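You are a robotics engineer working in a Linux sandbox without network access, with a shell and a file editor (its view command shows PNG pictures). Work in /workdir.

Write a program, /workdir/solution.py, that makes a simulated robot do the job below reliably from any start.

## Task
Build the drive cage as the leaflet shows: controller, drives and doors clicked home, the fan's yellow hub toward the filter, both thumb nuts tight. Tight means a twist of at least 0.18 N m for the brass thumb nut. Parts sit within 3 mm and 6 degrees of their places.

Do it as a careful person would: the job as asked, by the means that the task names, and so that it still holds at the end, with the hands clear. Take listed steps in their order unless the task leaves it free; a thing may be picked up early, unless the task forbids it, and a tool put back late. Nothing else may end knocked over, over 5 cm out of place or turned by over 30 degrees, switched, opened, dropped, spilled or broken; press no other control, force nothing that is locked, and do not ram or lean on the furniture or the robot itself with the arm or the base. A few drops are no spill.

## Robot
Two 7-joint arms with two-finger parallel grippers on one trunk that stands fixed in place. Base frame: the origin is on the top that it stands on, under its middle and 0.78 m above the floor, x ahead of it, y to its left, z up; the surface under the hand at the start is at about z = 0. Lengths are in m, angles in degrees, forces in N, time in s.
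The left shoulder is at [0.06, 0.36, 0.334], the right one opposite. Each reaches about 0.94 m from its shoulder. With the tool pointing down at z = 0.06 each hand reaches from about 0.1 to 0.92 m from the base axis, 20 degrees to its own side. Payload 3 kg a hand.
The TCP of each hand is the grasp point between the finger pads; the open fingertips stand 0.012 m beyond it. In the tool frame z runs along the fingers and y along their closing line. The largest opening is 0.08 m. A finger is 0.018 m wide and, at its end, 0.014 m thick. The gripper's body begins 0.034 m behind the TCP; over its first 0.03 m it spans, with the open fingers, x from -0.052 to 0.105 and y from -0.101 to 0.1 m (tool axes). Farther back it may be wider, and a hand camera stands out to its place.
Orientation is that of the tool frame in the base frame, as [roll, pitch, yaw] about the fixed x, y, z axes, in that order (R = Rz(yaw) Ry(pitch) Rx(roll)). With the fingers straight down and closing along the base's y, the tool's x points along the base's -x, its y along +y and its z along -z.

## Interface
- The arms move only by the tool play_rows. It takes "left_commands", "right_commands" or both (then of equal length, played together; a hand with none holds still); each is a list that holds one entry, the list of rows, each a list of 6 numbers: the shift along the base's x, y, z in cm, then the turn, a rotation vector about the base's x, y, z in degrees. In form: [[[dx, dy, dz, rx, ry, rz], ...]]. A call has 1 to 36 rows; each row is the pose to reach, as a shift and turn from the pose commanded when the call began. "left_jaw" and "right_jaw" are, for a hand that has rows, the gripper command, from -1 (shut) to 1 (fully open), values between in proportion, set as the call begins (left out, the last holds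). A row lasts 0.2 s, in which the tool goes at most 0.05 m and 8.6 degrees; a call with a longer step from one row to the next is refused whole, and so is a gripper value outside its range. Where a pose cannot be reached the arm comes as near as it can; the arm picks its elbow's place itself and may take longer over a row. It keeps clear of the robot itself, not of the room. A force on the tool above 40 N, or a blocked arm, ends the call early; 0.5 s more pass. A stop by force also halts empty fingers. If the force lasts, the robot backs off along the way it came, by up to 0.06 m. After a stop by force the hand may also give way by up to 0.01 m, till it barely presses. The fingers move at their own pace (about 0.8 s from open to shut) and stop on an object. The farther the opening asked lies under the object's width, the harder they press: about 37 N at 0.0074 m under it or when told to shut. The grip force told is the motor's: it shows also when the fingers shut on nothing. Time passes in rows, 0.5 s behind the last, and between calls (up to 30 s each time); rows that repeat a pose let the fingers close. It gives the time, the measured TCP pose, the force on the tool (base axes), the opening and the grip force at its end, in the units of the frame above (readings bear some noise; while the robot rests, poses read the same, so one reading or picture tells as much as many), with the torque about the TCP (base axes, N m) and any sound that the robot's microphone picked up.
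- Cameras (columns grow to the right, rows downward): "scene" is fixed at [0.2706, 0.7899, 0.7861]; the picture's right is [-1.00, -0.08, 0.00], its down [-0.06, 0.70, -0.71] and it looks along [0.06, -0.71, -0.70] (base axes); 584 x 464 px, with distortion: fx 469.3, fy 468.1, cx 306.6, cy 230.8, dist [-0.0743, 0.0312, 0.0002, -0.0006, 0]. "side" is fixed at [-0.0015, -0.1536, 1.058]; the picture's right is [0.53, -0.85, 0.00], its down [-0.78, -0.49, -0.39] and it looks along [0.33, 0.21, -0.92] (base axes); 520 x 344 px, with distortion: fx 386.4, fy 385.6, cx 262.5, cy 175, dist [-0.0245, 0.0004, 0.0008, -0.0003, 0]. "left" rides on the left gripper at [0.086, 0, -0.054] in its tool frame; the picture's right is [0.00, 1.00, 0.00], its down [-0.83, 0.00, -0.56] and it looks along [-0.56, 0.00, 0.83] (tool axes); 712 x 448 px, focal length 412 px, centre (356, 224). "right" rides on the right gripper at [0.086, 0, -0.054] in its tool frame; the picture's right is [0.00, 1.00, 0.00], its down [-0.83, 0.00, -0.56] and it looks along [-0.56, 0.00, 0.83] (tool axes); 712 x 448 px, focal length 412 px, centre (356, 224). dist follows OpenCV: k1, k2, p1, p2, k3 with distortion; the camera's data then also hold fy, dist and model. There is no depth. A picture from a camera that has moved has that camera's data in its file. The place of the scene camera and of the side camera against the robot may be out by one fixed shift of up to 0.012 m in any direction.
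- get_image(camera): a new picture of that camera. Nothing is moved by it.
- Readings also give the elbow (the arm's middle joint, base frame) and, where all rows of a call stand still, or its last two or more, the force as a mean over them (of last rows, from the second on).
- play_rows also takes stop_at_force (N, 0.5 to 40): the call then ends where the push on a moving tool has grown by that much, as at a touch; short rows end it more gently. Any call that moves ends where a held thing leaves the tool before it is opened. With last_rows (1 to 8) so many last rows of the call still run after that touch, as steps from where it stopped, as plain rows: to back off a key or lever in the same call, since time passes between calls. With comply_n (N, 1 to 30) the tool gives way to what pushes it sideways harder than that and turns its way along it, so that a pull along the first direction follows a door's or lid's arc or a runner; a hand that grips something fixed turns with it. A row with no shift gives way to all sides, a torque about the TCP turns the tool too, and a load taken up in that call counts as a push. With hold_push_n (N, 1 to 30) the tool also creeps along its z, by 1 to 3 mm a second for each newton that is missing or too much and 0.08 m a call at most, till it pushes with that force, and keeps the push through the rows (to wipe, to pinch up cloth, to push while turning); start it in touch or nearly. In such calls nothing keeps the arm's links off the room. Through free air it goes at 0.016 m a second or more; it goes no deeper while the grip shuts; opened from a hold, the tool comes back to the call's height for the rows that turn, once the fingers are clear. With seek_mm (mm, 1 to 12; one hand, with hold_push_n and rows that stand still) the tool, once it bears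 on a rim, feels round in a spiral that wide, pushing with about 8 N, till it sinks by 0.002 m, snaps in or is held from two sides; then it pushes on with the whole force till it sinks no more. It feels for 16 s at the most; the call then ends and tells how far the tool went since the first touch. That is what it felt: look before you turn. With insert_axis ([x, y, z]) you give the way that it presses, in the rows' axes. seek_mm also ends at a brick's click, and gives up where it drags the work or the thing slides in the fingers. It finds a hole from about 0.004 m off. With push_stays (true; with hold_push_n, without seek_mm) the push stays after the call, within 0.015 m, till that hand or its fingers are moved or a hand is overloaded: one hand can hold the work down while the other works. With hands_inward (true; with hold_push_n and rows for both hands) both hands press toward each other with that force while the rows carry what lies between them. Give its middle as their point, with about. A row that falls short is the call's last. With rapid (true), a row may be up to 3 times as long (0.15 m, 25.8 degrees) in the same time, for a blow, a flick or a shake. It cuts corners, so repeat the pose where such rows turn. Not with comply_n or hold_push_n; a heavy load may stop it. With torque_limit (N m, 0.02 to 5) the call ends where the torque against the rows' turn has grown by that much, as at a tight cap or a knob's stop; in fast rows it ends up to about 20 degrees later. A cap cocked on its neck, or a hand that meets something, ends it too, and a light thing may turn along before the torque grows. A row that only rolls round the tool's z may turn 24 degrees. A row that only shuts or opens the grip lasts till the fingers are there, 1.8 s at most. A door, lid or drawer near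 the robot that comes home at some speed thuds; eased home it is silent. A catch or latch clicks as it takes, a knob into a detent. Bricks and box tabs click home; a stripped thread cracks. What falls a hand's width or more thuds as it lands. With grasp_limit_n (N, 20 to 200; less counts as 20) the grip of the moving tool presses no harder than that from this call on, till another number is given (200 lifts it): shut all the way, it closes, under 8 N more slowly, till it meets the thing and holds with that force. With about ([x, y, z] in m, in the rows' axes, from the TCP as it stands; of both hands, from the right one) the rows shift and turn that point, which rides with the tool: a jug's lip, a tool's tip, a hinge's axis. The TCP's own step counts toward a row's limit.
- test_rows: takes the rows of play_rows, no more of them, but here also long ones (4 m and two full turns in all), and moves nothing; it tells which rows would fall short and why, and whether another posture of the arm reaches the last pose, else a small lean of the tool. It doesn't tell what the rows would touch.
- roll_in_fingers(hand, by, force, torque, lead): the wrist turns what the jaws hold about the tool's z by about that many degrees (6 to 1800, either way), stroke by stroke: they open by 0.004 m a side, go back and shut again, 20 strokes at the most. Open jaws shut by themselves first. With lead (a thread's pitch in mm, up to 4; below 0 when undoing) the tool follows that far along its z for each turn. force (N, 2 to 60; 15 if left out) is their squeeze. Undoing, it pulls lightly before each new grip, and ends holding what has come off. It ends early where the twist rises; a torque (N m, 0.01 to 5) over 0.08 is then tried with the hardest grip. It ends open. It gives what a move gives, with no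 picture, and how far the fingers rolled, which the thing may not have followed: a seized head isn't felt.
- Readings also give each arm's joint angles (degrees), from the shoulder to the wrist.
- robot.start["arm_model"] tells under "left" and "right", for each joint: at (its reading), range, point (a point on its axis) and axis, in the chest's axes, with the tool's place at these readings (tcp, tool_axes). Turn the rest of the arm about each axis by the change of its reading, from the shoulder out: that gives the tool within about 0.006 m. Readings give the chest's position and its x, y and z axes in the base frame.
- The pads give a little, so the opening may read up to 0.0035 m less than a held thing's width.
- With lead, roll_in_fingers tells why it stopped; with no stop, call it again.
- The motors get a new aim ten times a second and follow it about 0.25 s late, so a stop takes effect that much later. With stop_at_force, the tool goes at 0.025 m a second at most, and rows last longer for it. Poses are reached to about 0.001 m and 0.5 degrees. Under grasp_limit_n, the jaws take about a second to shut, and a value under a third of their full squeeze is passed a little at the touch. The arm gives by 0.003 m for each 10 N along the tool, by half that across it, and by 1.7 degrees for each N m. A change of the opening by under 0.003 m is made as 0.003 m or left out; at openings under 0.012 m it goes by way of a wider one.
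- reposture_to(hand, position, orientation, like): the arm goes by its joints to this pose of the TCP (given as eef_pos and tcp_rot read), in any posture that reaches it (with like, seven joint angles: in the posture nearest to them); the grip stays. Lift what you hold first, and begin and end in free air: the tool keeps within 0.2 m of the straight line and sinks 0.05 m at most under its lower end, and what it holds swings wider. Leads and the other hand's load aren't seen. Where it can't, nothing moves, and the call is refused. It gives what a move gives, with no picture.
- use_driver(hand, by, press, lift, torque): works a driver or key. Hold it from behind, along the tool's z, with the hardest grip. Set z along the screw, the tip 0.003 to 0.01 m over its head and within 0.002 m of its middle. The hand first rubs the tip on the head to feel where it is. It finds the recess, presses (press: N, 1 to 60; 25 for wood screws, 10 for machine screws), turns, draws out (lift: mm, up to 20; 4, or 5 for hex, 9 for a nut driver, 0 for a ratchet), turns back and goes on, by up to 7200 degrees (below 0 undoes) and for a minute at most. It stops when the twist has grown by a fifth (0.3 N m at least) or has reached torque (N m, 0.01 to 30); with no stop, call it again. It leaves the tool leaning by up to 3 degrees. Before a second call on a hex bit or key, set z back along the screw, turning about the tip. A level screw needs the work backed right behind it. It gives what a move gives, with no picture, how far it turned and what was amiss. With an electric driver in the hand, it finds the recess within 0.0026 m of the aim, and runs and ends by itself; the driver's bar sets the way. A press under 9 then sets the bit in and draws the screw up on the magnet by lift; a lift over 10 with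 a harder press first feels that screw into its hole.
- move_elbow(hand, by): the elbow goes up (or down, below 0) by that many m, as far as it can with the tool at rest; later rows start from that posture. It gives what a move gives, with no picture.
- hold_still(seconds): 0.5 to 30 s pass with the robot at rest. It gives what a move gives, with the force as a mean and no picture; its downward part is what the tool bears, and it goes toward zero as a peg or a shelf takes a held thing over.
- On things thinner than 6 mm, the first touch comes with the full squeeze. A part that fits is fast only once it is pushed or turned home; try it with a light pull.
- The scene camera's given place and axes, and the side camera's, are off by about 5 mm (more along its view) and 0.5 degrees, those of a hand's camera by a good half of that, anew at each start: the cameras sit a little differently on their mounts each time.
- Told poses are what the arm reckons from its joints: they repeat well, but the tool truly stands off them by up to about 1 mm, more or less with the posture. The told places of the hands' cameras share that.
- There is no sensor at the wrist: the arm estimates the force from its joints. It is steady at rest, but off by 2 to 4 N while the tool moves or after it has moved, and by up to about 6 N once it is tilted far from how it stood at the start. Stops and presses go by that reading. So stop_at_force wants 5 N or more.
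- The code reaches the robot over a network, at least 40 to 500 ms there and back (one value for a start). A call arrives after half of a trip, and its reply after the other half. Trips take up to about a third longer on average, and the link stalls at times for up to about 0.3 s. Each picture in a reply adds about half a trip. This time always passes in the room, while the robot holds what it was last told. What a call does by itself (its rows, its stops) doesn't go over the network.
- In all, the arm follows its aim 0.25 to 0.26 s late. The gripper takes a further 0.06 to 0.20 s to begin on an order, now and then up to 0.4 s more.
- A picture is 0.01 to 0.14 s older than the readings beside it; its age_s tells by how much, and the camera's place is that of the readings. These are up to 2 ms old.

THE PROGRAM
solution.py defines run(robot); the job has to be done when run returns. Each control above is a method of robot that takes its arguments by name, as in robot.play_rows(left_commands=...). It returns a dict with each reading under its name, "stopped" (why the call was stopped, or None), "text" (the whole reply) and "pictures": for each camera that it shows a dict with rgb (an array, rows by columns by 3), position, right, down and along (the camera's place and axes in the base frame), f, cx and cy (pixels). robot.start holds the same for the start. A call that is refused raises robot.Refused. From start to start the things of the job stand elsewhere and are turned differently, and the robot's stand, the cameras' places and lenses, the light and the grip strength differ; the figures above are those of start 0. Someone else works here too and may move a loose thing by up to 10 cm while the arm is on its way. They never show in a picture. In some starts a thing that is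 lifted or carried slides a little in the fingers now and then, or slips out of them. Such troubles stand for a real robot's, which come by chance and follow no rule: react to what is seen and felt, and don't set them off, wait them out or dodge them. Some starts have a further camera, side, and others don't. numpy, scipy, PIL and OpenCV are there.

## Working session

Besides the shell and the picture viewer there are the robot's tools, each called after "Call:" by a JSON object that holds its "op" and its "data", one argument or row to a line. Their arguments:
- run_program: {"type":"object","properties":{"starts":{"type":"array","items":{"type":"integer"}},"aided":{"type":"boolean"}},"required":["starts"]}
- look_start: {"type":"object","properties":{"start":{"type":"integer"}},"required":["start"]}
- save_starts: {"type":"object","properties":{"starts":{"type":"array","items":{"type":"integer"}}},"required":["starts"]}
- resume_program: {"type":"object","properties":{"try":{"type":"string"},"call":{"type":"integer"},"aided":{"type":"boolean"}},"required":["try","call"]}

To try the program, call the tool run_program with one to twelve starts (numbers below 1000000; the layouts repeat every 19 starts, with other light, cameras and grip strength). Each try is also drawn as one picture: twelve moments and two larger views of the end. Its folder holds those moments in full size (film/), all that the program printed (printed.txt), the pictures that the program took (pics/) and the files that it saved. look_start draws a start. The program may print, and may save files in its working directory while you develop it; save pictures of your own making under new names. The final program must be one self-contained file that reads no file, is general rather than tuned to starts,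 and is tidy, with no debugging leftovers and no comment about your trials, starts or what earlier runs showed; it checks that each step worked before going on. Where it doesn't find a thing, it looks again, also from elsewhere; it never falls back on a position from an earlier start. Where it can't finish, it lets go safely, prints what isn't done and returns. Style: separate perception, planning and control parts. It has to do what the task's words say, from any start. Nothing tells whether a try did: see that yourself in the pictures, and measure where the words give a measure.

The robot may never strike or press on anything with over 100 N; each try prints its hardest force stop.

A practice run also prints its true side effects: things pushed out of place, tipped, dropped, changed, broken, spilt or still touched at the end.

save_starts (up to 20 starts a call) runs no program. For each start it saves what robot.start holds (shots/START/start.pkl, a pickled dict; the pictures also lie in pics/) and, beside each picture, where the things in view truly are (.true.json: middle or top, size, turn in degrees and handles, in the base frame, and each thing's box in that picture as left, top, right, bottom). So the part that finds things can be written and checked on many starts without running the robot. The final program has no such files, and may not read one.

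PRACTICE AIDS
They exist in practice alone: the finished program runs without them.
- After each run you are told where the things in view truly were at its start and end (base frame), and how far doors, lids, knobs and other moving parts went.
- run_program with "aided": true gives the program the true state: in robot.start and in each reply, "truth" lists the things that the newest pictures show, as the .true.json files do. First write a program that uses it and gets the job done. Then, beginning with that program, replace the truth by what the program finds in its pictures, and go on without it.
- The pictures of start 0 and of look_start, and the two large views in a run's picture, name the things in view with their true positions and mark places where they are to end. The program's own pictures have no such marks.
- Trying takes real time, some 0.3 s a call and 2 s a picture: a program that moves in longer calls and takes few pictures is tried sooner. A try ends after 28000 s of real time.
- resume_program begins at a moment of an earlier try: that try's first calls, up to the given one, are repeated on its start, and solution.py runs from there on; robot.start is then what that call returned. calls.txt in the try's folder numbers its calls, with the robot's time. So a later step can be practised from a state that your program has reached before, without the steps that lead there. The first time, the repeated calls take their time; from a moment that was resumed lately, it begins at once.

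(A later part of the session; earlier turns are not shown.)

```bash
cd /workdir && cat dev/lg.sh; grep -v "pic \|swing" runs/021_start0/log.txt | cut -c1-260 | tail -90
```

```text
#!/bin/bash
# lg.sh RUN [from-time] [to-time]: condensed log
grep -v -E "    pic| swing|anchor" /workdir/runs/$1*/log.txt | awk -v a=${2:-0} -v b=${3:-99999} '{t=substr($1,2)+0; if($1 !~ /^\[/ || (t>=a && t<=b)) print}' | cut -c1-${W:-170}
[1420 360]       truth door err [-0.6  0.8  0.7] yaw 120.0 tilt 35
[1425 361]  grip 31.20 32.00 [-0.7 -0.2 -1.6]
[1435 365]  observer <341.5 -62.0 326.4|-179.9 20.7 -89.9>
[1435 366]  anchor left 0.88 134 <0.4 0.2 -0.2|-0.1 0.0 0.0>
[1435 366]  anchor right 0.81 268 <-0.2 0.7 0.4|-0.0 0.1 -0.0>
[1435 366]  held 0.81 225 <-0.0 -0.2 0.1|0.3 1.2 0.2>
[1435 366]       truth door err [-0.1  0.2  1.1] yaw -90.0 tilt 1
[1440 369]  anchor left 0.70 30 <-0.1 0.3 -0.1|0.0 0.0 -0.0>
[1440 369]  anchor right 0.81 254 <-0.2 0.6 0.2|-0.0 0.1 0.0>
[1440 372]  held 0.75 101 <0.7 0.1 -0.7|1.4 0.2 0.9>
[1440 372]       truth door err [-0.1 -0.5  0.4] yaw -90.0 tilt 1
[1440 372]  miss 2.04 <0.9 -0.1 -0.6|1.2 0.3 0.7>
[1445 374]  lowered 2.19 0.00 [ 3.  -1.1  0.7]
[1457 376]    ! play_rows stopped in row 15 (left hand): FORCE (line) {'heard': 'snap'} [ 2.5 -0.7  0.4] [1.2 1.1 2. ]
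[1457 376]  pressed 20.00 -0.26 [ 2.5 -0.7  0.4] 1
[1460 378]  anchor left 0.92 64 <0.7 0.2 -0.1|-0.0 0.0 0.0>
[1460 378]  anchor right 0.77 242 <-0.1 0.7 0.2|0.0 0.1 -0.0>
[1460 378]  check 0.84 168 <-0.5 0.2 -0.1|-0.5 0.1 -0.4>
[1460 378]       truth door err [0.  0.4 0.2] yaw -90.0 tilt 0
[1460 378] === fill bar 0.00
[1460 378] pick bar right <463.5 -127.5 18.7|0.6 -0.1 84.1> hold <-38.0 0.0 4.0|180.0 0.0 180.0> 0.03
[1463 379] track bar 0.96 283 <0.0 0.3 0.3|-0.6 0.3 -0.1>
[1463 379]       truth bar err [0.2 1.5 0. ] yaw -96.0 tilt 0
[1469 381] track bar 0.94 532 <-0.9 -0.1 0.1|0.0 -0.4 0.1>
[1469 381]       truth bar err [0.2 0.6 0.1] yaw -96.0 tilt 0
[1474 382]  grip 17.50 18.00 [-1.   1.1  3.8]
[1486 386]  observer <360.6 300.2 325.8|-179.9 20.9 90.2>
[1486 387]  anchor right 0.81 144 <0.1 0.2 -0.1|0.0 0.1 -0.1>
[1486 387]  anchor left 0.82 233 <-0.2 0.2 -0.5|-0.0 0.1 -0.0>
[1486 387]  held 0.94 376 <0.1 0.3 0.8|-0.1 0.4 0.0>
[1486 387]       truth bar err [-0.9  0.5  0.9] yaw -90.0 tilt 0
[1490 389]  anchor right 0.79 151 <0.1 0.3 -0.4|0.0 0.1 -0.0>
[1490 390]  anchor left 0.80 210 <-0.2 0.3 -0.1|-0.0 -0.0 -0.0>
[1490 390]  held 0.92 350 <0.0 0.3 0.2|0.0 -0.0 0.0>
[1490 390]       truth bar err [-0.   0.6  0.4] yaw -90.0 tilt 0
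[1490 390]  miss 0.94 <-0.9 -0.0 -0.1|0.0 0.1 -0.0>
[1493 391]  lowered 7.12 7.00 [-1.3  0.6  1.9]
[1496 392]  anchor left 0.79 206 <-0.2 0.4 -0.5|-0.0 0.0 0.0>
[1496 393]  anchor right 0.66 190 <0.3 0.4 -0.3|0.0 0.0 -0.1>
[1496 393]  check 0.95 598 <-0.5 -0.7 0.9|0.3 -0.2 0.0>
[1496 393]       truth bar err [-1.   0.5 -0.7] yaw -90.0 tilt 2
[1496 393] === fill nut -100.00
[1496 395] pick nut right <532.3 -159.4 6.4|1.8 1.4 -5.2> hold <0.0 0.0 10.0|180.0 0.0 180.0> 0.04
[1503 397] track nut 0.84 67 <-2.1 -1.5 8.2|-1.8 -1.6 -1.0>
[1503 397]       truth nut err [-1.8  0.1  7.5] yaw -49.0 tilt 0
[1509 398] track nut 0.75 106 <1.8 0.1 -8.1|0.0 0.7 -6.3>
[1509 398]       truth nut err [ 0.   0.  -0.6] yaw -49.0 tilt 0
[1515 399]  grip 25.00 25.60 [-1.2  1.2  4. ]
[1527 404]  observer <361.1 400.7 325.9|179.7 20.7 89.8>
[1527 405]  anchor right 0.77 89 <0.1 0.4 -0.0|-0.0 0.0 -0.1>
[1527 405]  anchor left 0.69 143 <-0.2 0.6 -0.6|-0.0 -0.1 -0.0>
[1527 405]  held 0.77 69 <-0.7 0.9 0.6|-1.0 1.0 -0.1>
[1527 405]       truth nut err [-0.6 -0.2  0.4] yaw -14.0 tilt 1
[1531 406] === fill nut -100.00
[1534 407]  observer <361.0 400.7 326.0|179.8 20.7 89.9>
[1534 408]  anchor right 0.83 77 <0.1 0.4 -0.7|-0.0 -0.0 -0.0>
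[1534 409]  anchor left 0.70 151 <-0.2 0.5 -0.8|-0.0 -0.0 -0.0>
[1534 409]  held 0.81 88 <0.6 -0.0 0.5|-0.1 -0.7 -0.1>
[1534 409]       truth nut err [-0.3  0.3  0.5] yaw 16.0 tilt 1
[1536 409] === fill nut -100.00
[1539 410]  observer <361.0 400.7 326.0|179.8 20.7 89.9>
[1539 412]  anchor right 0.84 92 <0.1 0.5 -0.6|0.0 -0.0 -0.1>
[1539 412]  anchor left 0.65 154 <-0.3 0.5 -1.0|-0.0 -0.0 -0.0>
[1539 412]  held 0.79 84 <-0.1 0.1 0.2|0.2 0.1 -0.3>
[1539 412]       truth nut err [-0.8 -0.3  1.1] yaw 46.0 tilt 1
[1542 414]  anchor right 0.82 86 <-0.0 0.4 -0.5|0.0 -0.0 -0.1>
[1542 414]  anchor left 0.67 136 <-0.3 0.6 -0.7|-0.0 -0.1 -0.0>
[1542 414]  held 0.77 83 <0.1 0.0 -0.2|0.3 -0.4 -0.3>
[1542 414]       truth nut err [-1.   0.3  0.7] yaw 46.0 tilt 1
[1542 414]  miss 0.55 <-0.1 -0.2 -0.3|0.5 -0.3 -0.4>
[1546 415]  nut down 6.71 [ 0.  -0.7  1. ]
[1546 416]  anchor right 0.86 88 <0.1 0.5 -0.4|0.0 -0.0 -0.0>
[1546 417]  anchor left 0.65 126 <-0.4 0.5 -0.7|-0.0 -0.1 -0.0>
[1546 418]  held 0.72 72 <-0.2 -0.2 -0.0|-0.3 0.9 -0.4>
[1546 418]       truth nut err [-0.3  0.2  0.5] yaw 47.0 tilt 0
[1599 437]    ! roll_in_fingers  {'fingers rolled': 720.0, 'strokes': 6} [ 0.3 -2.   0.4] [-0.8  1.4  2.3]
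[1599 437]  nut roll 4.89 [-0.8  1.4  2.3] 0.04 <361.7 230.4 161.6|179.3 0.6 -89.6> [-0.12, -0.13, 0.01]
[1599 437] [{'name': 'brass thumb nut', 'centre': [0.179, 0.045, 0.007], 'size': [0.026, 0.026, 0.013], 'yaw': -82.0, 'tilt': 0, 'foot_top_z': [0.0, 0.013]}, {'name': 'brass thumb nut', 'centre': [0.362, 0.23, 0.154], 'size': [0.026, 0.026, 0.013], 'yaw': 48.0
[1651 455]    ! roll_in_fingers  {'fingers rolled': 720.0, 'strokes': 6} [ 0.1 -1.8  0.5] [0.1 0.3 2.2]
[1651 455]  nut roll 2.19 [0.1 0.3 2.2] 0.04 <361.7 231.0 158.9|179.0 0.3 -90.3> [-0.01, -0.07, -0.08]
[1651 456] [{'name': 'brass thumb nut', 'centre': [0.179, 0.045, 0.007], 'size': [0.026, 0.026, 0.013], 'yaw': -82.0, 'tilt': 0, 'foot_top_z': [0.0, 0.013]}, {'name': 'brass thumb nut', 'centre': [0.362, 0.23, 0.152], 'size': [0.026, 0.026, 0.013], 'yaw': 51.0
[1704 476]    ! roll_in_fingers  {'fingers rolled': 720.0, 'strokes': 6} [ 0.  -1.6  0.7] [0.6 0.6 1.7]
[1704 476]  nut roll 0.40 [0.6 0.6 1.7] 0.04 <361.4 229.8 157.1|178.4 -0.1 -90.9> [-0.07, 0.17, 0.0]
[1704 476] [{'name': 'brass thumb nut', 'centre': [0.179, 0.045, 0.007], 'size': [0.026, 0.026, 0.013], 'yaw': -82.0, 'tilt': 0, 'foot_top_z': [0.0, 0.013]}, {'name': 'brass thumb nut', 'centre': [0.362, 0.23, 0.15], 'size': [0.026, 0.026, 0.013], 'yaw': 67.0,
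[1720 483]    ! roll_in_fingers the twist at the wrist rose to the torque asked for {'heard': 'snap', 'fingers rolled': 122.0, 'strokes': 3} [-0.1 -1.7  0.4] [0.1 2.2 1.3]
[1720 483]  nut roll -0.08 [0.1 2.2 1.3] 0.04 <361.6 229.8 156.6|179.8 -1.8 -170.6> [-0.19, 0.06, -0.09]
[1720 483] [{'name': 'brass thumb nut', 'centre': [0.179, 0.045, 0.007], 'size': [0.026, 0.026, 0.013], 'yaw': -82.0, 'tilt': 0, 'foot_top_z': [0.0, 0.013]}, {'name': 'brass thumb nut', 'centre': [0.362, 0.23, 0.15], 'size': [0.026, 0.026, 0.013], 'yaw': -55.0
[1789 508]    ! roll_in_fingers the twist at the wrist rose to the torque asked for {'fingers rolled': 559.0, 'strokes': 7} [-0.4 -1.1  0.2] [-1.2  1.   2.5]
[1789 508]  nut roll 0.52 [-1.2  1.   2.5] 0.04 <361.6 230.6 157.2|-179.3 -2.4 143.3> [-0.01, -0.2, -0.17]
[1789 509] [{'name': 'brass thumb nut', 'centre': [0.179, 0.045, 0.007], 'size': [0.026, 0.026, 0.013], 'yaw': -82.0, 'tilt': 0, 'foot_top_z': [0.0, 0.013]}, {'name': 'brass thumb nut', 'centre': [0.362, 0.23, 0.15], 'size': [0.026, 0.026, 0.013], 'yaw': -60.0
```

View /workdir/runs/021_start0/film.png

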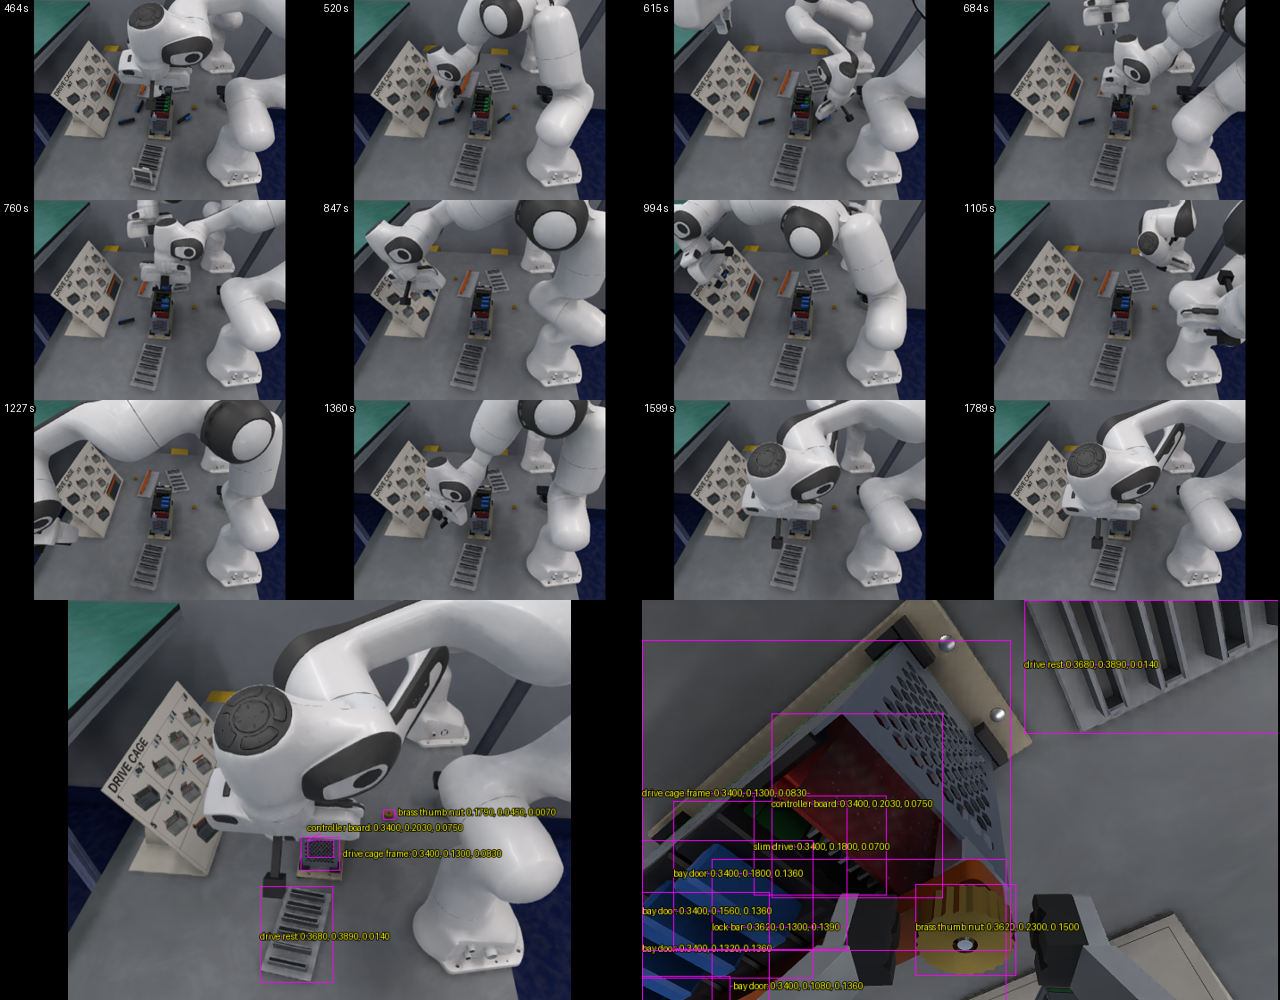

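```bash
cd /workdir && W=200 dev/lg.sh 021 0 1420 | grep -v "truth" | head -70; tail -5 runs/021_start0/calls.txt | cut -c1-400; ls runs/021_start0
```

```text
[865 96] resumed at 865.00 864.60
[865 96] === fill door 22.00
[865 99] pick door left <479.8 217.6 9.7|178.8 -64.8 -112.3> hold <14.5 0.2 -11.6|-64.8 -0.2 90.5> 0.03
[870 101] track door 0.03 6 <0.7 -0.5 1.4|-0.6 0.2 0.8>
[870 101] track door 0.03 6 <0.7 -0.5 1.4|-0.6 0.2 0.8>
[872 102] === fill door 22.00
[918 128] track door 0.02 9 <-1.9 0.1 -0.3|0.1 -0.1 -0.2>
[947 145] track door 0.25 51 <1.8 12.6 -3.0|3.0 0.7 -2.3>
[986 167] === fill door 22.00
[1002 178] track door 0.01 3 <-1.0 0.3 -1.1|0.4 3.5 -0.3>
[1020 188] track door 0.08 43 <-0.6 -0.4 0.7|-2.8 -0.5 -0.3>
[1033 194] refused left [-130.3  -28.5   -0.6  163.5  -11.9   78.1 -119.8] [ -0.84 -32.74  -2.15 168.3  -19.23  64.15 -31.  ]
[1041 198] track door 0.10 36 <-2.0 2.4 -2.0|-9.3 -0.7 4.1>
[1067 212] track door 0.52 70 <4.8 -7.3 -9.1|4.1 0.1 0.1>
[1076 217] track door 0.01 3 <-0.5 0.6 0.0|-0.0 0.0 0.1>
[1116 234] === fill door 22.00
[1126 240] track door 0.03 10 <1.9 -3.8 0.2|-0.2 0.1 0.4>
[1149 253] track door 0.06 38 <-0.1 1.0 0.7|0.9 -0.0 -0.0>
[1191 272] track door 0.02 10 <1.5 0.1 0.9|-0.5 -0.9 -0.5>
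[1201 277] track door 0.50 123 <6.7 11.2 -3.6|-2.6 -0.4 1.3>
[1212 283] track door 0.03 15 <0.0 2.8 0.4|-1.2 0.1 -0.0>
[1242 297] track door 0.04 13 <0.1 -1.4 -0.6|-0.0 -0.0 0.1>
[1248 299]    ! reposture_to stopped (left hand): the held thing left the tool; the commanded pose is now the measured one {'heard': 'thud', 'stopped (left hand)': 'the held thing left the tool; the c
[1250 300] === fill door 22.00
[1259 304] track door 0.63 197 <1.5 0.8 -3.8|-1.4 -6.4 -3.1>
[1259 305] pick door left <340.4 544.1 13.4|-169.4 71.9 122.6> hold <-8.0 -18.0 10.0|0.0 80.0 0.0> 0.04
[1265 307] track door 0.77 127 <1.6 -0.5 0.2|-0.4 -2.3 1.0>
[1271 308] track door 0.88 343 <0.7 -0.1 0.4|-0.6 -14.9 2.4>
[1274 310] pick door left <339.7 543.9 11.0|162.0 89.4 94.6> hold <-3.2 0.0 -0.1|89.4 -0.0 89.8> 0.04
[1280 312] track door 0.85 147 <0.0 0.6 -0.3|-0.1 -0.5 -0.3>
[1286 314] track door 0.86 273 <-0.1 -0.2 -0.2|0.0 0.7 0.1>
[1292 316]  grip 28.10 29.00 [2.4 0.1 0.7]
[1296 317]  held 0.95 80 <0.2 -1.3 -0.1|-0.2 0.1 -0.7>
[1296 318] set down <540.0 400.0 11.0|60.0 90.0 0.0>
[1307 322] pick door left <540.0 400.0 11.0|60.0 90.0 0.0> hold <-4.0 -18.0 12.0|180.0 -80.0 0.0> 0.04
[1317 325] track door 0.87 159 <0.0 1.6 -0.5|-0.3 0.0 -0.2>
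[1324 326] track door 0.45 162 <0.0 0.0 -0.0|-0.0 -0.0 -0.0>
[1324 327] track door 0.04 7 <-0.0 0.5 -1.2|-0.3 -0.0 0.2>
[1328 327] === fill door 22.00
[1337 331] track door 0.88 419 <-0.9 -0.4 0.1|-0.3 -0.1 -0.4>
[1337 332] pick door left <568.8 318.6 11.1|114.2 89.8 41.3> hold <-19.1 0.0 -4.8|-89.9 0.0 -90.1> 0.02
[1342 334] track door 0.83 122 <0.1 -0.3 0.0|-0.2 -0.1 0.1>
[1348 336] track door 0.82 264 <-0.0 -0.0 0.3|0.5 0.1 0.0>
[1354 337]  grip 7.00 7.81 [ 1.  -1.5  4.2]
[1358 339]  held 0.85 95 <0.5 0.8 0.1|0.2 -0.3 -1.0>
[1358 339] set down <480.0 250.0 11.0|30.0 90.0 0.0>
[1369 345] pick door left <480.0 250.0 11.0|30.0 90.0 0.0> hold <-4.0 -18.0 12.0|180.0 -80.0 0.0> 0.04
[1379 347] track door 0.94 170 <0.0 0.1 -0.7|-0.9 0.2 -0.1>
[1385 348] track door 0.85 305 <-0.3 -0.3 -0.0|-0.2 -0.1 -0.2>
[1390 350]  grip 31.20 32.00 [ 2.2 -0.3 -2.4]
[1394 351]  held 0.93 71 <-0.2 -0.1 0.6|1.4 -0.1 1.4>
[1394 352] set down <480.0 250.0 13.9|0.0 35.0 120.0>
[1410 357] pick door left <480.0 250.0 13.9|0.0 35.0 120.0> hold <-4.0 -18.0 13.0|180.0 0.0 180.0> 0.04
[1414 359] track door 0.99 179 <1.0 0.0 0.6|-0.5 0.0 0.2>
[1420 360] track door 0.91 329 <-0.0 0.1 -0.2|-0.3 0.1 0.1>
902 1703.9 s get_image
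903 1720.1 s roll_in_fingers
904 1720.2 s get_image
905 1789.2 s roll_in_fingers
906 1789.3 s get_image
calls.txt
film
film.png
log.txt
pics
printed.txt
record.pkl
solution.py
start.pkl
```

```bash
cd /workdir && cat src/d_search.py src/e_scene.py src/e_view.py
```

```text
# --- Searching the table. Each colour of the shapes belongs to a tint that can be told apart in a picture.

TINTS = ("black", "dark", "green", "red", "gold", "white", "blue", "orange", "cream", "table")
TINT_OF = {"black": "black", "slate": "dark", "green": "green", "red": "red", "yellow": "gold",
           "brass": "gold", "white": "white", "blue": "blue", "orange": "orange", "tan": "cream", "paper": "cream"}


def ramp(values, low, high):
    return np.clip((values - low) / (high - low), 0, 1)


def tint_maps(rgb):
    """For each pixel and tint, how well they agree: 0 to 1."""
    hue, saturation, value = cv2.split(cv2.cvtColor(np.maximum(rgb, 1), cv2.COLOR_RGB2HSV))

    def band(centre, half, least_saturation, least_value):
        return (ramp(np.abs((hue - centre + 180) % 360 - 180), half + 6, half) * ramp(value, least_value - 12, least_value)
                * ramp(saturation, 0.6 * least_saturation, least_saturation))

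    maps = {"green": band(132, 24, 0.4, 48), "red": band(0, 9, 0.42, 45), "gold": band(48, 12, 0.42, 55),
            "blue": band(216, 9, 0.52, 60), "orange": band(21, 8, 0.55, 70),
            "white": ramp(value, 125, 160) * ramp(saturation, 0.35, 0.22),
            "cream": np.maximum(band(32, 18, 0.1, 80), ramp(value, 145, 170)) * ramp(saturation, 0.45, 0.35),
            "table": ramp(saturation, 0.16, 0.08) * ramp(value, 45, 65)}
    dull = 1 - np.max([maps[t] for t in ("green", "red", "gold", "blue")], 0)
    maps["black"], maps["dark"] = dull * ramp(value, 72, 52), dull * ramp(value, 90, 70)
    return np.stack([maps[t] for t in TINTS], -1).astype(np.float32)


class Scan:
    """A sight in the base frame prepared for searching: its tints, and how far it sees past known things."""

    def __init__(self, sight):
        self.sight, picture = sight, sight.picture
        self.to_camera = inverse(sight.camera)
        self.tints = tint_maps(picture.rgb)
        hidden = np.zeros(picture.rgb.shape[:2], np.uint8)
        for corners in picture.robot:
            local = carry(self.to_camera, corners)
            if local[:, 2].min() > 0.005:
                cv2.fillConvexPoly(hidden, cv2.convexHull(picture.project(local).astype(np.int32)), 1)
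        self.reach = np.where(cv2.dilate(hidden, np.ones((11, 11), np.uint8)) > 0, 0, 9).astype(np.float32)

    def explain(self, shape, pose):
        """Takes a known body into account: nothing is looked for in it or behind it."""
        picture = self.sight.picture
        corners = picture.project(carry(self.to_camera @ pose, shape.corners))
        low, high = (np.clip(c, 0, picture.size).astype(int) for c in (corners.min(0) - 4, corners.max(0) + 4))
        if (high - low).min() < 4:
            return
        pixels = np.stack(np.meshgrid(np.arange(low[0], high[0], 2), np.arange(low[1], high[1], 2)), -1)
        depth = self.sight.render([(shape, pose)], pixels.reshape(-1, 2))[0].reshape(pixels.shape[:2])
        depth = cv2.erode(np.minimum(depth - 8 * MM, 9).astype(np.float32), np.ones((3, 3), np.uint8))
        patch = self.reach[low[1]:high[1], low[0]:high[0]]
        np.minimum(patch, depth.repeat(2, 0).repeat(2, 1)[:patch.shape[0], :patch.shape[1]], out=patch)

    def read(self, points):
        """The rows and columns of points in the picture, and whether it shows them."""
        picture, local = self.sight.picture, carry(self.to_camera, points)
        pixels = picture.project(local)
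        column, row = np.moveaxis(np.rint(np.clip(pixels, 0, picture.size - 1)).astype(int), -1, 0)
        seen = picture.shows(pixels) & (local[..., 2] > 0.03) & (np.linalg.norm(local, axis=-1) < self.reach[row, column])
        return (row, column), seen


class Stance:
    """One way in which a part can rest, with sample points of how it then looks from each direction.
    Its pose is given by x, y, the height of what it stands on, and its heading."""

    STEP, SIDE, SAMPLES = 0.22, 9, 30

    def __init__(self, kind, rotation, mark_mm, mark_tint, yaws=360):
        self.kind, self.shape, self.yaws = kind, SHAPES[kind], yaws
        heights = carry(rotation, self.shape.corners)[:, 2]
        self.pose, self.top = shift(z=-heights.min()) @ rotation, np.ptp(heights)
        self.tilt = tilt_of(rotation)
        self.steady = self.tilt > 0 or kind in ("fan", "bar", "nut")  # the others topple easily when upright
        self.mark, self.mark_tint = carry(self.pose, np.array(mark_mm) * MM), TINTS.index(mark_tint)
        self.solid_tints = np.array([TINTS.index(TINT_OF[s.colour]) if s.colour in TINT_OF else -1
                                     for s in self.shape.solids] + [-1])
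        self.groups = [t for t in np.unique(self.solid_tints) if t >= 0] + [-1]  # the last group lies outside
        count = (self.SIDE ** 2, len(self.groups) * self.SAMPLES)
        self.points, self.tints, self.weights = np.zeros(count + (3,)), np.zeros(count, int), np.zeros(count)
        self.ready = np.zeros(count[0], bool)

    def placed(self, x, y, z, yaw):
        return shift(x, y, z) @ turn("z", yaw) @ self.pose

    def sample(self, key):
        """Samples each tint of the part, and the surroundings, as they show from one direction."""
        flat = (np.array(divmod(key, self.SIDE)) - self.SIDE // 2) * self.STEP
        toward = unit(np.r_[flat, np.sqrt(max(0.1, 1 - flat @ flat))])
        centre, corners = carry(self.pose, self.shape.centre), carry(self.pose, self.shape.corners)
        u = unit(np.cross([0, 1, 0], toward))
        v, pitch = np.cross(toward, u), max(0.8 * MM, self.shape.radius / 70)
        a, b = np.meshgrid(*[np.arange(w.min() - 7 * pitch, w.max() + 7 * pitch, pitch)
                             for w in ((corners - centre) @ u, (corners - centre) @ v)])
        eye = centre + toward
        rays = unit(centre + a[..., None] * u + b[..., None] * v - eye)
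        depth, which, normal = self.shape.cast(carry(inverse(self.pose), eye), rays.reshape(-1, 3) @ self.pose[:3, :3])
        depth, which, upward = (w.reshape(a.shape) for w in (depth, which, normal @ self.pose[2, :3]))
        away, nearest = ndimage.distance_transform_edt(which < 0, return_indices=True)
        points, tints = eye + rays * depth[tuple(nearest)][..., None], self.solid_tints[which[tuple(nearest)]]
        exposed = np.exp((points[..., 2] - self.top) / (0.03 if self.top < 0.2 else 1.0))  # low points may be hidden
        exposed *= np.where(which < 0, 1, 0.1 + 0.9 * np.clip(upward, 0, 1))  # and sides lie in the shade
        for g, tint in enumerate(self.groups):
            inside = (which >= 0) & (tints == tint)
            where = inside if tint >= 0 else (away > 2) & (away < 6) & (tints >= 0)
            area = np.cumsum(exposed[where]) * pitch ** 2
            if len(area):
                picks = np.searchsorted(area, (np.arange(self.SAMPLES) * 0.618 + 0.3) % 1 * area[-1])
                part = slice(g * self.SAMPLES, (g + 1) * self.SAMPLES)
                self.points[key, part], self.tints[key, part] = points[where][picks], tints[where][picks]
                self.weights[key, part] = min(1.0, area[-1] / (60 * MM ** 2))
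        self.ready[key] = True

    def scores(self, places, scans):
        """How well the scans bear out the part at each place (rows of x, y, z, yaw): 0 to 1."""
        spin = np.exp(1j * np.radians(places[:, 3]))
        shape = (len(places), len(self.groups))
        agreed, weighed = np.zeros(shape), np.zeros(shape)
        for scan in scans:
            middle = places[:, :3] + [0, 0, self.top / 2]
            near = np.flatnonzero(scan.sight.picture.shows(scan.sight.picture.project(carry(scan.to_camera, middle)),
                                                           -self.shape.radius * 1200))
            toward = unit(scan.sight.camera[:3, 3] - middle[near])
            flat = (toward[:, 0] + 1j * toward[:, 1]) / spin[near] / self.STEP
            row, column = (np.clip(np.rint(w) + self.SIDE // 2, 0, self.SIDE - 1).astype(int) for w in (flat.real, flat.imag))
            keys = row * self.SIDE + column
            for key in np.unique(keys[~self.ready[keys]]):
                self.sample(key)
            points = self.points[keys]
            turned = (points[..., 0] + 1j * points[..., 1]) * spin[near, None]
            at, seen = scan.read(np.stack([turned.real, turned.imag, points[..., 2]], -1) + places[near, None, :3])
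            values, table = scan.tints[(*at, self.tints[keys])], scan.tints[(*at, TINTS.index("table"))]
            values[:, -self.SAMPLES:] = ((1 - values) * (0.4 + 0.6 * table))[:, -self.SAMPLES:]
            weights = (seen * self.weights[keys]).reshape(len(near), len(self.groups), self.SAMPLES)
            agreed[near] += (values.reshape(weights.shape) * weights).mean(2)
            weighed[near] += weights.mean(2)
        counts = np.minimum(1, weighed / 0.25)
        needed = [self.groups.index(self.mark_tint), -1]
        counts[:, needed], weighed[:, needed] = 1.5, np.maximum(weighed[:, needed], 0.5)
        fits = np.log(0.05 + 0.95 * agreed / np.maximum(weighed, 1e-3))
        return np.exp((counts * fits).sum(1) / counts.sum(1))

    def seeds(self, scans, region, base):
        """Points in the region (x and y ranges) where the scans show the part's mark at its height."""
        spacing = 0.004 if self.shape.radius < 0.2 else 0.02
        x, y = np.meshgrid(*[np.arange(low, high, spacing) for low, high in region])
        points = np.stack([x, y, np.full(x.shape, self.mark[2] + base)], -1)
        share, views = np.zeros(x.shape), np.zeros(x.shape)
        for scan in scans:
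            at, seen = scan.read(points)
            share, views = share + seen * scan.tints[(*at, self.mark_tint)], views + seen
        share = cv2.GaussianBlur(share / np.maximum(views, 1), (0, 0), 0.7)
        merit = share - 0.9 * cv2.GaussianBlur(share, (0, 0), 6)
        ridges = merit >= np.minimum(ndimage.maximum_filter(merit, (1, 3)), ndimage.maximum_filter(merit, (3, 1)))
        return points[ridges & (share > 0.2)][np.argsort(-merit[ridges & (share > 0.2)])[:400]]

    def search(self, scans, region, base, count):
        """The best places in the region, each as (score, pose)."""
        marks = self.seeds(scans, region, base)
        yaws = np.arange(0, self.yaws, 12.0 if self.shape.radius < 0.1 else 5.0)
        back = np.exp(1j * np.radians(yaws)) * (self.mark[0] + 1j * self.mark[1])
        places = np.stack(np.broadcast_arrays(marks[:, :1] - back.real, marks[:, 1:2] - back.imag, base, yaws), -1)
        places = places.reshape(-1, 4)
        scores = np.concatenate([self.scores(places[i:i + 1500], scans) for i in range(0, len(places), 1500)] or [[]])
        found, random = [], np.random.default_rng(0)
        while len(found) < count and scores.max(initial=0) > 0.2:
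            best = places[scores.argmax()]
            scores[(np.linalg.norm(places[:, :2] - best[:2], axis=1) < 0.012 + self.shape.radius / 10)
                   & (np.abs((places[:, 3] - best[3] + self.yaws / 2) % self.yaws - self.yaws / 2) < 40)] = 0
            size, stride = 1.0, max(3 * MM, self.shape.radius / 15)
            while size > 0.15:
                trials = best + size * random.normal(size=(50, 4)) * [stride, stride, 2 * MM * (self.top < 0.04), 4]
                trials[0], trials[:, 2] = best, np.clip(trials[:, 2], 0, 0.02)
                merits = self.scores(trials, scans)
                best, size = trials[merits.argmax()], size * (1.0 if merits.max() > merits[0] + 0.01 else 0.6)
            found.append((merits.max(), self.placed(*best)))
        return found


def lying(kind, mark_mm, mark_tint, tilts, yaws=360):
    return [Stance(kind, turn("y", tilt), mark_mm, mark_tint, yaws) for tilt in tilts]


STANCES = {
    "cage": lying("cage", (-76, -33, 127), "red", (0,)),
    "leaflet": lying("leaflet", (180, -80, 25), "cream", (0,)),
    "controller": lying("controller", (-3.2, 27, 50), "red", (0, 90, -90)),
    "drive": lying("drive", (0, -22, 49), "green", (0, 90, -90)),
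    "fan": lying("fan", (0, 0, 33), "dark", (0, 90, -90)),
    "filter": lying("filter", (0, -17, 61), "white", (0, 90, -90)),
    "door": lying("door", (0, -18, 8), "blue", (90, -90, 35, -35, 115, -115, 0)),
    "bar": lying("bar", (0, 0, 4), "orange", (0,), yaws=180),
    "nut": lying("nut", (8, 0, 5), "gold", (0,), yaws=12),
}


# --- What is known of the table.

def hull_boxes(kind):
    """The room that a thing takes up."""
    if kind == "cage":
        walls = [wall for s in (-1, 1) for wall in ((pm(106), (30.8 * s, 40.2 * s), (0, RIM)),
                                                    ((93 * s, 106 * s), pm(40), (0, RIM)))]
        return Boxes.spanning((pm(106), pm(40.2), (0, 100)), (pm(124), pm(52), (0, 13)), *walls, *[
            span for x, y in STUDS for span in (((x - 6.5, x + 6.5), (y - 9, y + 9), (RIM, POST_TOP)),
                                                ((x - 3, x + 3), (y - 3, y + 3), (RIM, STUD_TOP)))])
    if kind == "leaflet":
        return (Boxes.spanning((pm(212), (-30, 4), (0, 303))).at(shift(y=-0.093) @ turn("x", -28.4) @ turn("z", 180))
                + Boxes.spanning((pm(212), (-40, 100), (0, 90)), (pm(212), (20, 100), (90, 200))))
    return Boxes.around(SHAPES[kind])


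HULLS = {kind: hull_boxes(kind) for kind in SHAPES}
MAST = Boxes.spanning((pm(52), pm(52), (0, 52)), ((-85, 80), pm(28), (48, 95)), (pm(25), pm(25), (95, 900)))


LEAST_MERIT = 0.2


class Thing:
    """Something on the table. `place` is set once it sits in the cage."""

    def __init__(self, kind, pose, merit=1.0):
        self.kind, self.shape, self.pose, self.merit, self.place = kind, SHAPES[kind], pose, merit, None
        self.facing_known, self.tries = False, []  # tries: the arms and families of grasps that failed on it

    def boxes(self):
        return HULLS[self.kind].at(self.pose)


def refine(kind, pose, sights, radii=(6, 3, 2)):
    """Fits the pose of something that rests on the table."""
    if kind in ("cage", "leaflet") or kind.endswith("rest"):
        return fit_pose(SHAPES[kind], pose, sights, (15, 15, 0.3, 0.1, 0.1, 5), radii=(3 * radii[0], 2 * radii[0]) + radii
                        if kind != "cage" else radii)
    lean = 2.5 if kind in ("door", "nut") else 1
    return fit_pose(SHAPES[kind], pose, sights, (6, 6, 3, lean, lean, 6), radii=radii)


def table_extent(scans, middle, limits):
    """The x and y ranges of the table around a point of it: as far as the scans show its grey."""
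    axes = [np.arange(low, high, 0.005) for low, high in limits]
    x, y = np.meshgrid(*axes, indexing="ij")
    grey, gold, known = np.zeros(x.shape), np.zeros(x.shape), np.zeros(x.shape, bool)
    for scan in scans:
        at, seen = scan.read(np.stack([x, y, np.zeros(x.shape)], -1))
        grey = np.maximum(grey, seen * scan.tints[(*at, TINTS.index("table"))])
        gold, known = np.maximum(gold, seen * scan.tints[(*at, TINTS.index("gold"))]), known | seen
    extent = []
    for axis, band in ((0, np.abs(y - middle[1]) < 0.4), (1, np.abs(x - middle[0]) < 0.25)):
        count = (known & band).sum(1 - axis)
        off = (count > 20) & (((grey * band).sum(1 - axis) < 0.35 * count) | ((gold * band).sum(1 - axis) > 0.18 * count))
        edges, (low, high) = axes[axis][off], limits[axis]
        extent.append((edges[edges < middle[axis] - 0.2].max(initial=low) + 0.025,
                       edges[edges > middle[axis] + 0.2].min(initial=high) - 0.025))
    return extent


def find(kind, scans, region, occupied, count=1):
    """The best matches for a kind of thing in a region, each as (merit, pose). None lies in `occupied` room."""
    base, sights = 0.0 if kind in ("cage", "leaflet") else 0.008, [scan.sight for scan in scans]
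    candidates = []
    for index, stance in enumerate(STANCES[kind]):
        usual = index == 0 or kind == "door"
        candidates += [(score * (1.0 if usual else 0.85), pose)
                       for score, pose in stance.search(scans, region, base, count + (3 if usual else 1))
                       if HULLS[kind].at(pose).clearance(occupied) > -5 * MM]
    fitted, found = [], []
    for score, pose in sorted(candidates, key=lambda c: -c[0])[:6 + 6 * count]:
        fit = refine(kind, pose, sights)
        fitted.append((score * fit.support * min(1.0, fit.count / (0.12 * len(SHAPES[kind].points))), fit.pose))
    for merit, pose in sorted(fitted, key=lambda c: -c[0]):
        if len(found) < count and merit > LEAST_MERIT and HULLS[kind].at(pose).clearance(occupied) > -3 * MM:
            found.append((merit, pose))
            occupied = occupied + HULLS[kind].grown(6 if kind == "drive" else 0).at(pose)
    return found


def turned_round(thing):
    """The pose in which a plate has the same outline but faces the other way."""
    return thing.pose @ shift(x=2 * thing.shape.solids[0].centre[0]) @ turn("z", 180)


def colour_evidence(shape, pose, rival, sights):
    """How many pixels speak for a pose by their hue, and how many for its rival."""
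    def chroma(rgb):
        level = rgb.mean(1, keepdims=True)
        return (rgb - level) / (level + 8)

    votes = []
    for sight in sights:
        picture = sight.picture
        corners = picture.project(carry(inverse(sight.camera) @ pose, shape.corners))
        low, high = (np.clip(c, 0, picture.size).astype(int) for c in (corners.min(0), corners.max(0)))
        pixels = np.stack(np.meshgrid(np.arange(low[0], high[0], 2), np.arange(low[1], high[1], 2)), -1).reshape(-1, 2)
        (_, body, _, ours), (_, rival_body, _, theirs) = (sight.render([(shape, p)] + sight.others, pixels)
                                                          for p in (pose, rival))
        ours, theirs, seen = chroma(ours), chroma(theirs), chroma(picture.rgb[pixels[:, 1], pixels[:, 0]])
        telling = (body == 0) & (rival_body == 0) & (np.linalg.norm(ours - theirs, axis=1) > 0.4)
        votes += list(np.sum((seen - 0.4 * (ours + theirs)) * (ours - theirs), 1)[telling] > 0)
    return sum(votes), len(votes) - sum(votes)


class Scene:
    """The things on the table, as far as they have been seen."""

    def __init__(self):
        self.things = []
        self.extent = ((-0.05, 0.85), (-0.72, 0.75))
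        self.surveyed = False

    def of_kind(self, kind):
        return [thing for thing in self.things if thing.kind == kind]

    @property
    def cage(self):
        return self.of_kind("cage")[0]

    def solid_room(self, without=()):
        """The room that no other part can be in."""
        return sum((t.boxes() for t in self.things if t not in without and not t.kind.endswith("rest")), MAST.grown(-10))

    def boxes(self, without=()):
        """All that an arm must keep clear of. What lies beyond the table's edges is unknown, and so is the
        table itself before it has been surveyed."""
        (_, far), (right, left) = np.array(self.extent) / MM
        right = min(right - 150, -560) if self.surveyed else -560
        room = Boxes.spanning((pm(2000), pm(2000), (-200, -0.6 if self.surveyed else 170)),
                              (pm(2000), (right - 500, right), pm(2000)), (pm(2000), (left + 150, 2000), (0, 200)),
                              ((far + 60, 2000), pm(2000), (0, 500)))
        if not self.of_kind("leaflet"):
            room = room + Boxes.spanning(((520, 1000), pm(2000), (0, 270)))
        return sum((thing.boxes() for thing in self.things if thing not in without), room + MAST)


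class Vision:
    """Keeps the scene up to date from pictures."""

    def __init__(self, scene):
        self.scene = scene
        self.mounts, self.told, self.greys, self.fingers = {}, {}, {}, {}

    def sight(self, picture, without=()):
        bodies = [(thing.shape, thing.pose) for thing in self.scene.things if thing not in without]
        return Sight(picture, picture.tool @ self.mounts[picture.hand], bodies + picture.hands)

    def scans(self, pictures, without=()):
        scans = [Scan(self.sight(picture, without)) for picture in pictures]
        for thing in self.scene.things:
            if thing not in without:
                self.explain(scans, thing)
        return scans

    @staticmethod
    def explain(scans, thing):
        if not thing.kind.endswith("rest"):
            for scan in scans:
                scan.explain(thing.shape, thing.pose)

    def learn_camera(self, hand, told, pictures):
        """Takes a camera's colour cast from raw pictures of the table, and its place on the hand from the fingers,
        which alone stay sharp in the mean of the pictures."""
        self.greys[hand] = np.median([table_colour(picture.rgb) for picture in pictures], axis=0)
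        for picture in pictures:
            picture.balance(self.greys[hand])
        self.told[hand], self.fingers[hand] = told, copy.copy(pictures[0])
        self.fingers[hand].rgb = np.mean([picture.rgb for picture in pictures], axis=0)
        self.mounts[hand] = fit_mount(told, told, self.fingers[hand], radii=(26, 18, 10, 6, 3, 2))[0]

    def calibrate(self, pictures):
        """Refines the cameras' places and the cage's from pictures of the cage from different sides."""
        cage, poses = self.scene.cage, []
        for hand in self.mounts:
            sights = [self.sight(picture, [cage]) for picture in pictures if picture.hand == hand]
            self.mounts[hand], pose = fit_mount(self.mounts[hand], self.told[hand], self.fingers[hand], sights, cage.pose,
                                                (6, 4, 3, 2, 2))
            log("mount", hand, inverse(self.told[hand]) @ self.mounts[hand], "cage", pose)  #D
            poses.append(pose)
        cage.pose = blend(*poses, [0.5])[0]

    def discover(self, scans, kind, count, region=None):
        """Adds up to `count` things of a kind to the scene; returns them."""
        found = []
        while len(found) < count:
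            matches = find(kind, scans, region or self.scene.extent, self.scene.solid_room(), count - len(found))
            for merit, pose in matches:
                if merit > 0.7 * matches[0][0]:
                    found.append(Thing(kind, pose, merit))
                    self.scene.things.append(found[-1])
                    self.explain(scans, found[-1])
                    for scan in scans:
                        scan.sight.others.append((found[-1].shape, pose))
            if not matches:
                break
        return found

    def find_rests(self, pictures):
        """Adds the rests that the parts stand on."""
        for kind, (name, (x, y)) in RESTS.items():
            if self.of_use(kind) and not self.scene.of_kind(name):
                pose, sights = self.scene.of_kind(kind)[0].pose, [self.sight(picture) for picture in pictures]
                fit = max((refine(name, shift(*pose[:2, 3]) @ turn("z", heading(pose) + flip) @ shift(x * MM, y * MM), sights)
                           for flip in (0, 180)), key=lambda f: f.support)
                if fit.support > 0.4:
                    self.scene.things.append(Thing(name, fit.pose, fit.support))

    def of_use(self, kind):
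        return any(thing.place is None for thing in self.scene.of_kind(kind))

    def track(self, thing, pictures):
        """Fits a loose thing anew in close pictures. Returns whether it is still there."""
        sights = [self.sight(picture, [thing]) for picture in pictures]
        fit = refine(thing.kind, thing.pose, sights, (8, 4, 3, 2))
        for dx, dy, yaw in ((0, 0, 0), (4, 0, 0), (-4, 0, 0), (0, 4, 0), (0, -4, 0), (0, 0, 8), (0, 0, -8)):
            if fit.support < 0.7:
                guess = shift(dx * MM, dy * MM) @ thing.pose
                guess[:3, :3] = turn("z", yaw)[:3, :3] @ guess[:3, :3]
                other = refine(thing.kind, guess, sights, (14, 8, 4, 3, 2))
                fit = other if other.support > fit.support + 0.08 else fit
        fit = self.seated(thing.kind, fit, sights)
        log("track", thing.kind, fit.support, fit.count, inverse(thing.pose) @ fit.pose)  #D
        if fit.support < 0.55 or fit.count < 25:
            return False
        thing.pose = fit.pose
        return True

    @staticmethod
    def seated(kind, fit, sights):
        """The fit with the part in exactly one of its stances on the table or a rest, if it nearly is."""
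        for stance, base in itertools.product(STANCES[kind], (0.0, 0.008, 0.015)):
            level = fit.pose @ inverse(stance.pose)
            if level[2, 2] > np.cos(np.radians(5)) and abs(fit.pose[2, 3] - stance.pose[2, 3] - base) < 2.5 * MM:
                pose = stance.placed(*fit.pose[:2, 3], base, heading(level))
                exact = fit_pose(SHAPES[kind], pose, sights, (4, 4, 0.15, 0.4, 0.4, 4), (4, 2, 2))
                if exact.support > fit.support - 0.08:
                    return exact
        return fit

    def faces_right_way(self, thing, pictures):
        """Settles which way a plate faces. Returns False where the pictures don't tell."""
        rival = turned_round(thing)
        pro, contra = colour_evidence(thing.shape, thing.pose, rival, [self.sight(p, [thing]) for p in pictures])
        log("facing", thing.kind, pro, contra)  #D
        if max(pro, contra) < 25 + 2.5 * min(pro, contra):
            return False
        if contra > pro:
            thing.pose = rival
        return True

    def anchored(self, picture, without=()):
        """A sight whose camera pose is corrected by where the cage shows in it."""
        cage = self.scene.cage
        fit = fit_pose(CAGE, cage.pose, [self.sight(picture, [cage])], (0.6, 0.6, 0.6, 0.12, 0.12, 0.12), (4, 2))
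        sight = self.sight(picture, without)
        if fit.count > 40:
            sight.camera = cage.pose @ inverse(fit.pose) @ sight.camera
        log(" anchor", picture.hand, fit.support, fit.count, inverse(cage.pose) @ fit.pose)  #D
        return sight

    @staticmethod
    def held_pose(thing, tool, sights):
        """The fit of a held part, which may have slid or turned between the pads."""
        slack, axes = (5, 0.7, 5, 0.8, 8, 0.8), tool[:3, :3]
        fit = fit_pose(thing.shape, thing.pose, sights, slack, (10, 5, 3, 2), axes)
        for dx, dz, angle in itertools.product((0, -8, 8), (0, 8, 16), (0, -12, 12)):
            if fit.support > 0.75:
                break
            guess = tool @ shift(dx * MM, 0, dz * MM) @ turn("y", angle) @ inverse(tool) @ thing.pose
            other = fit_pose(thing.shape, guess, sights, slack, (20, 10, 5, 3, 2), axes)
            if other.support > fit.support + 0.05 and other.count > 0.5 * fit.count:
                fit = other
        return fit
```

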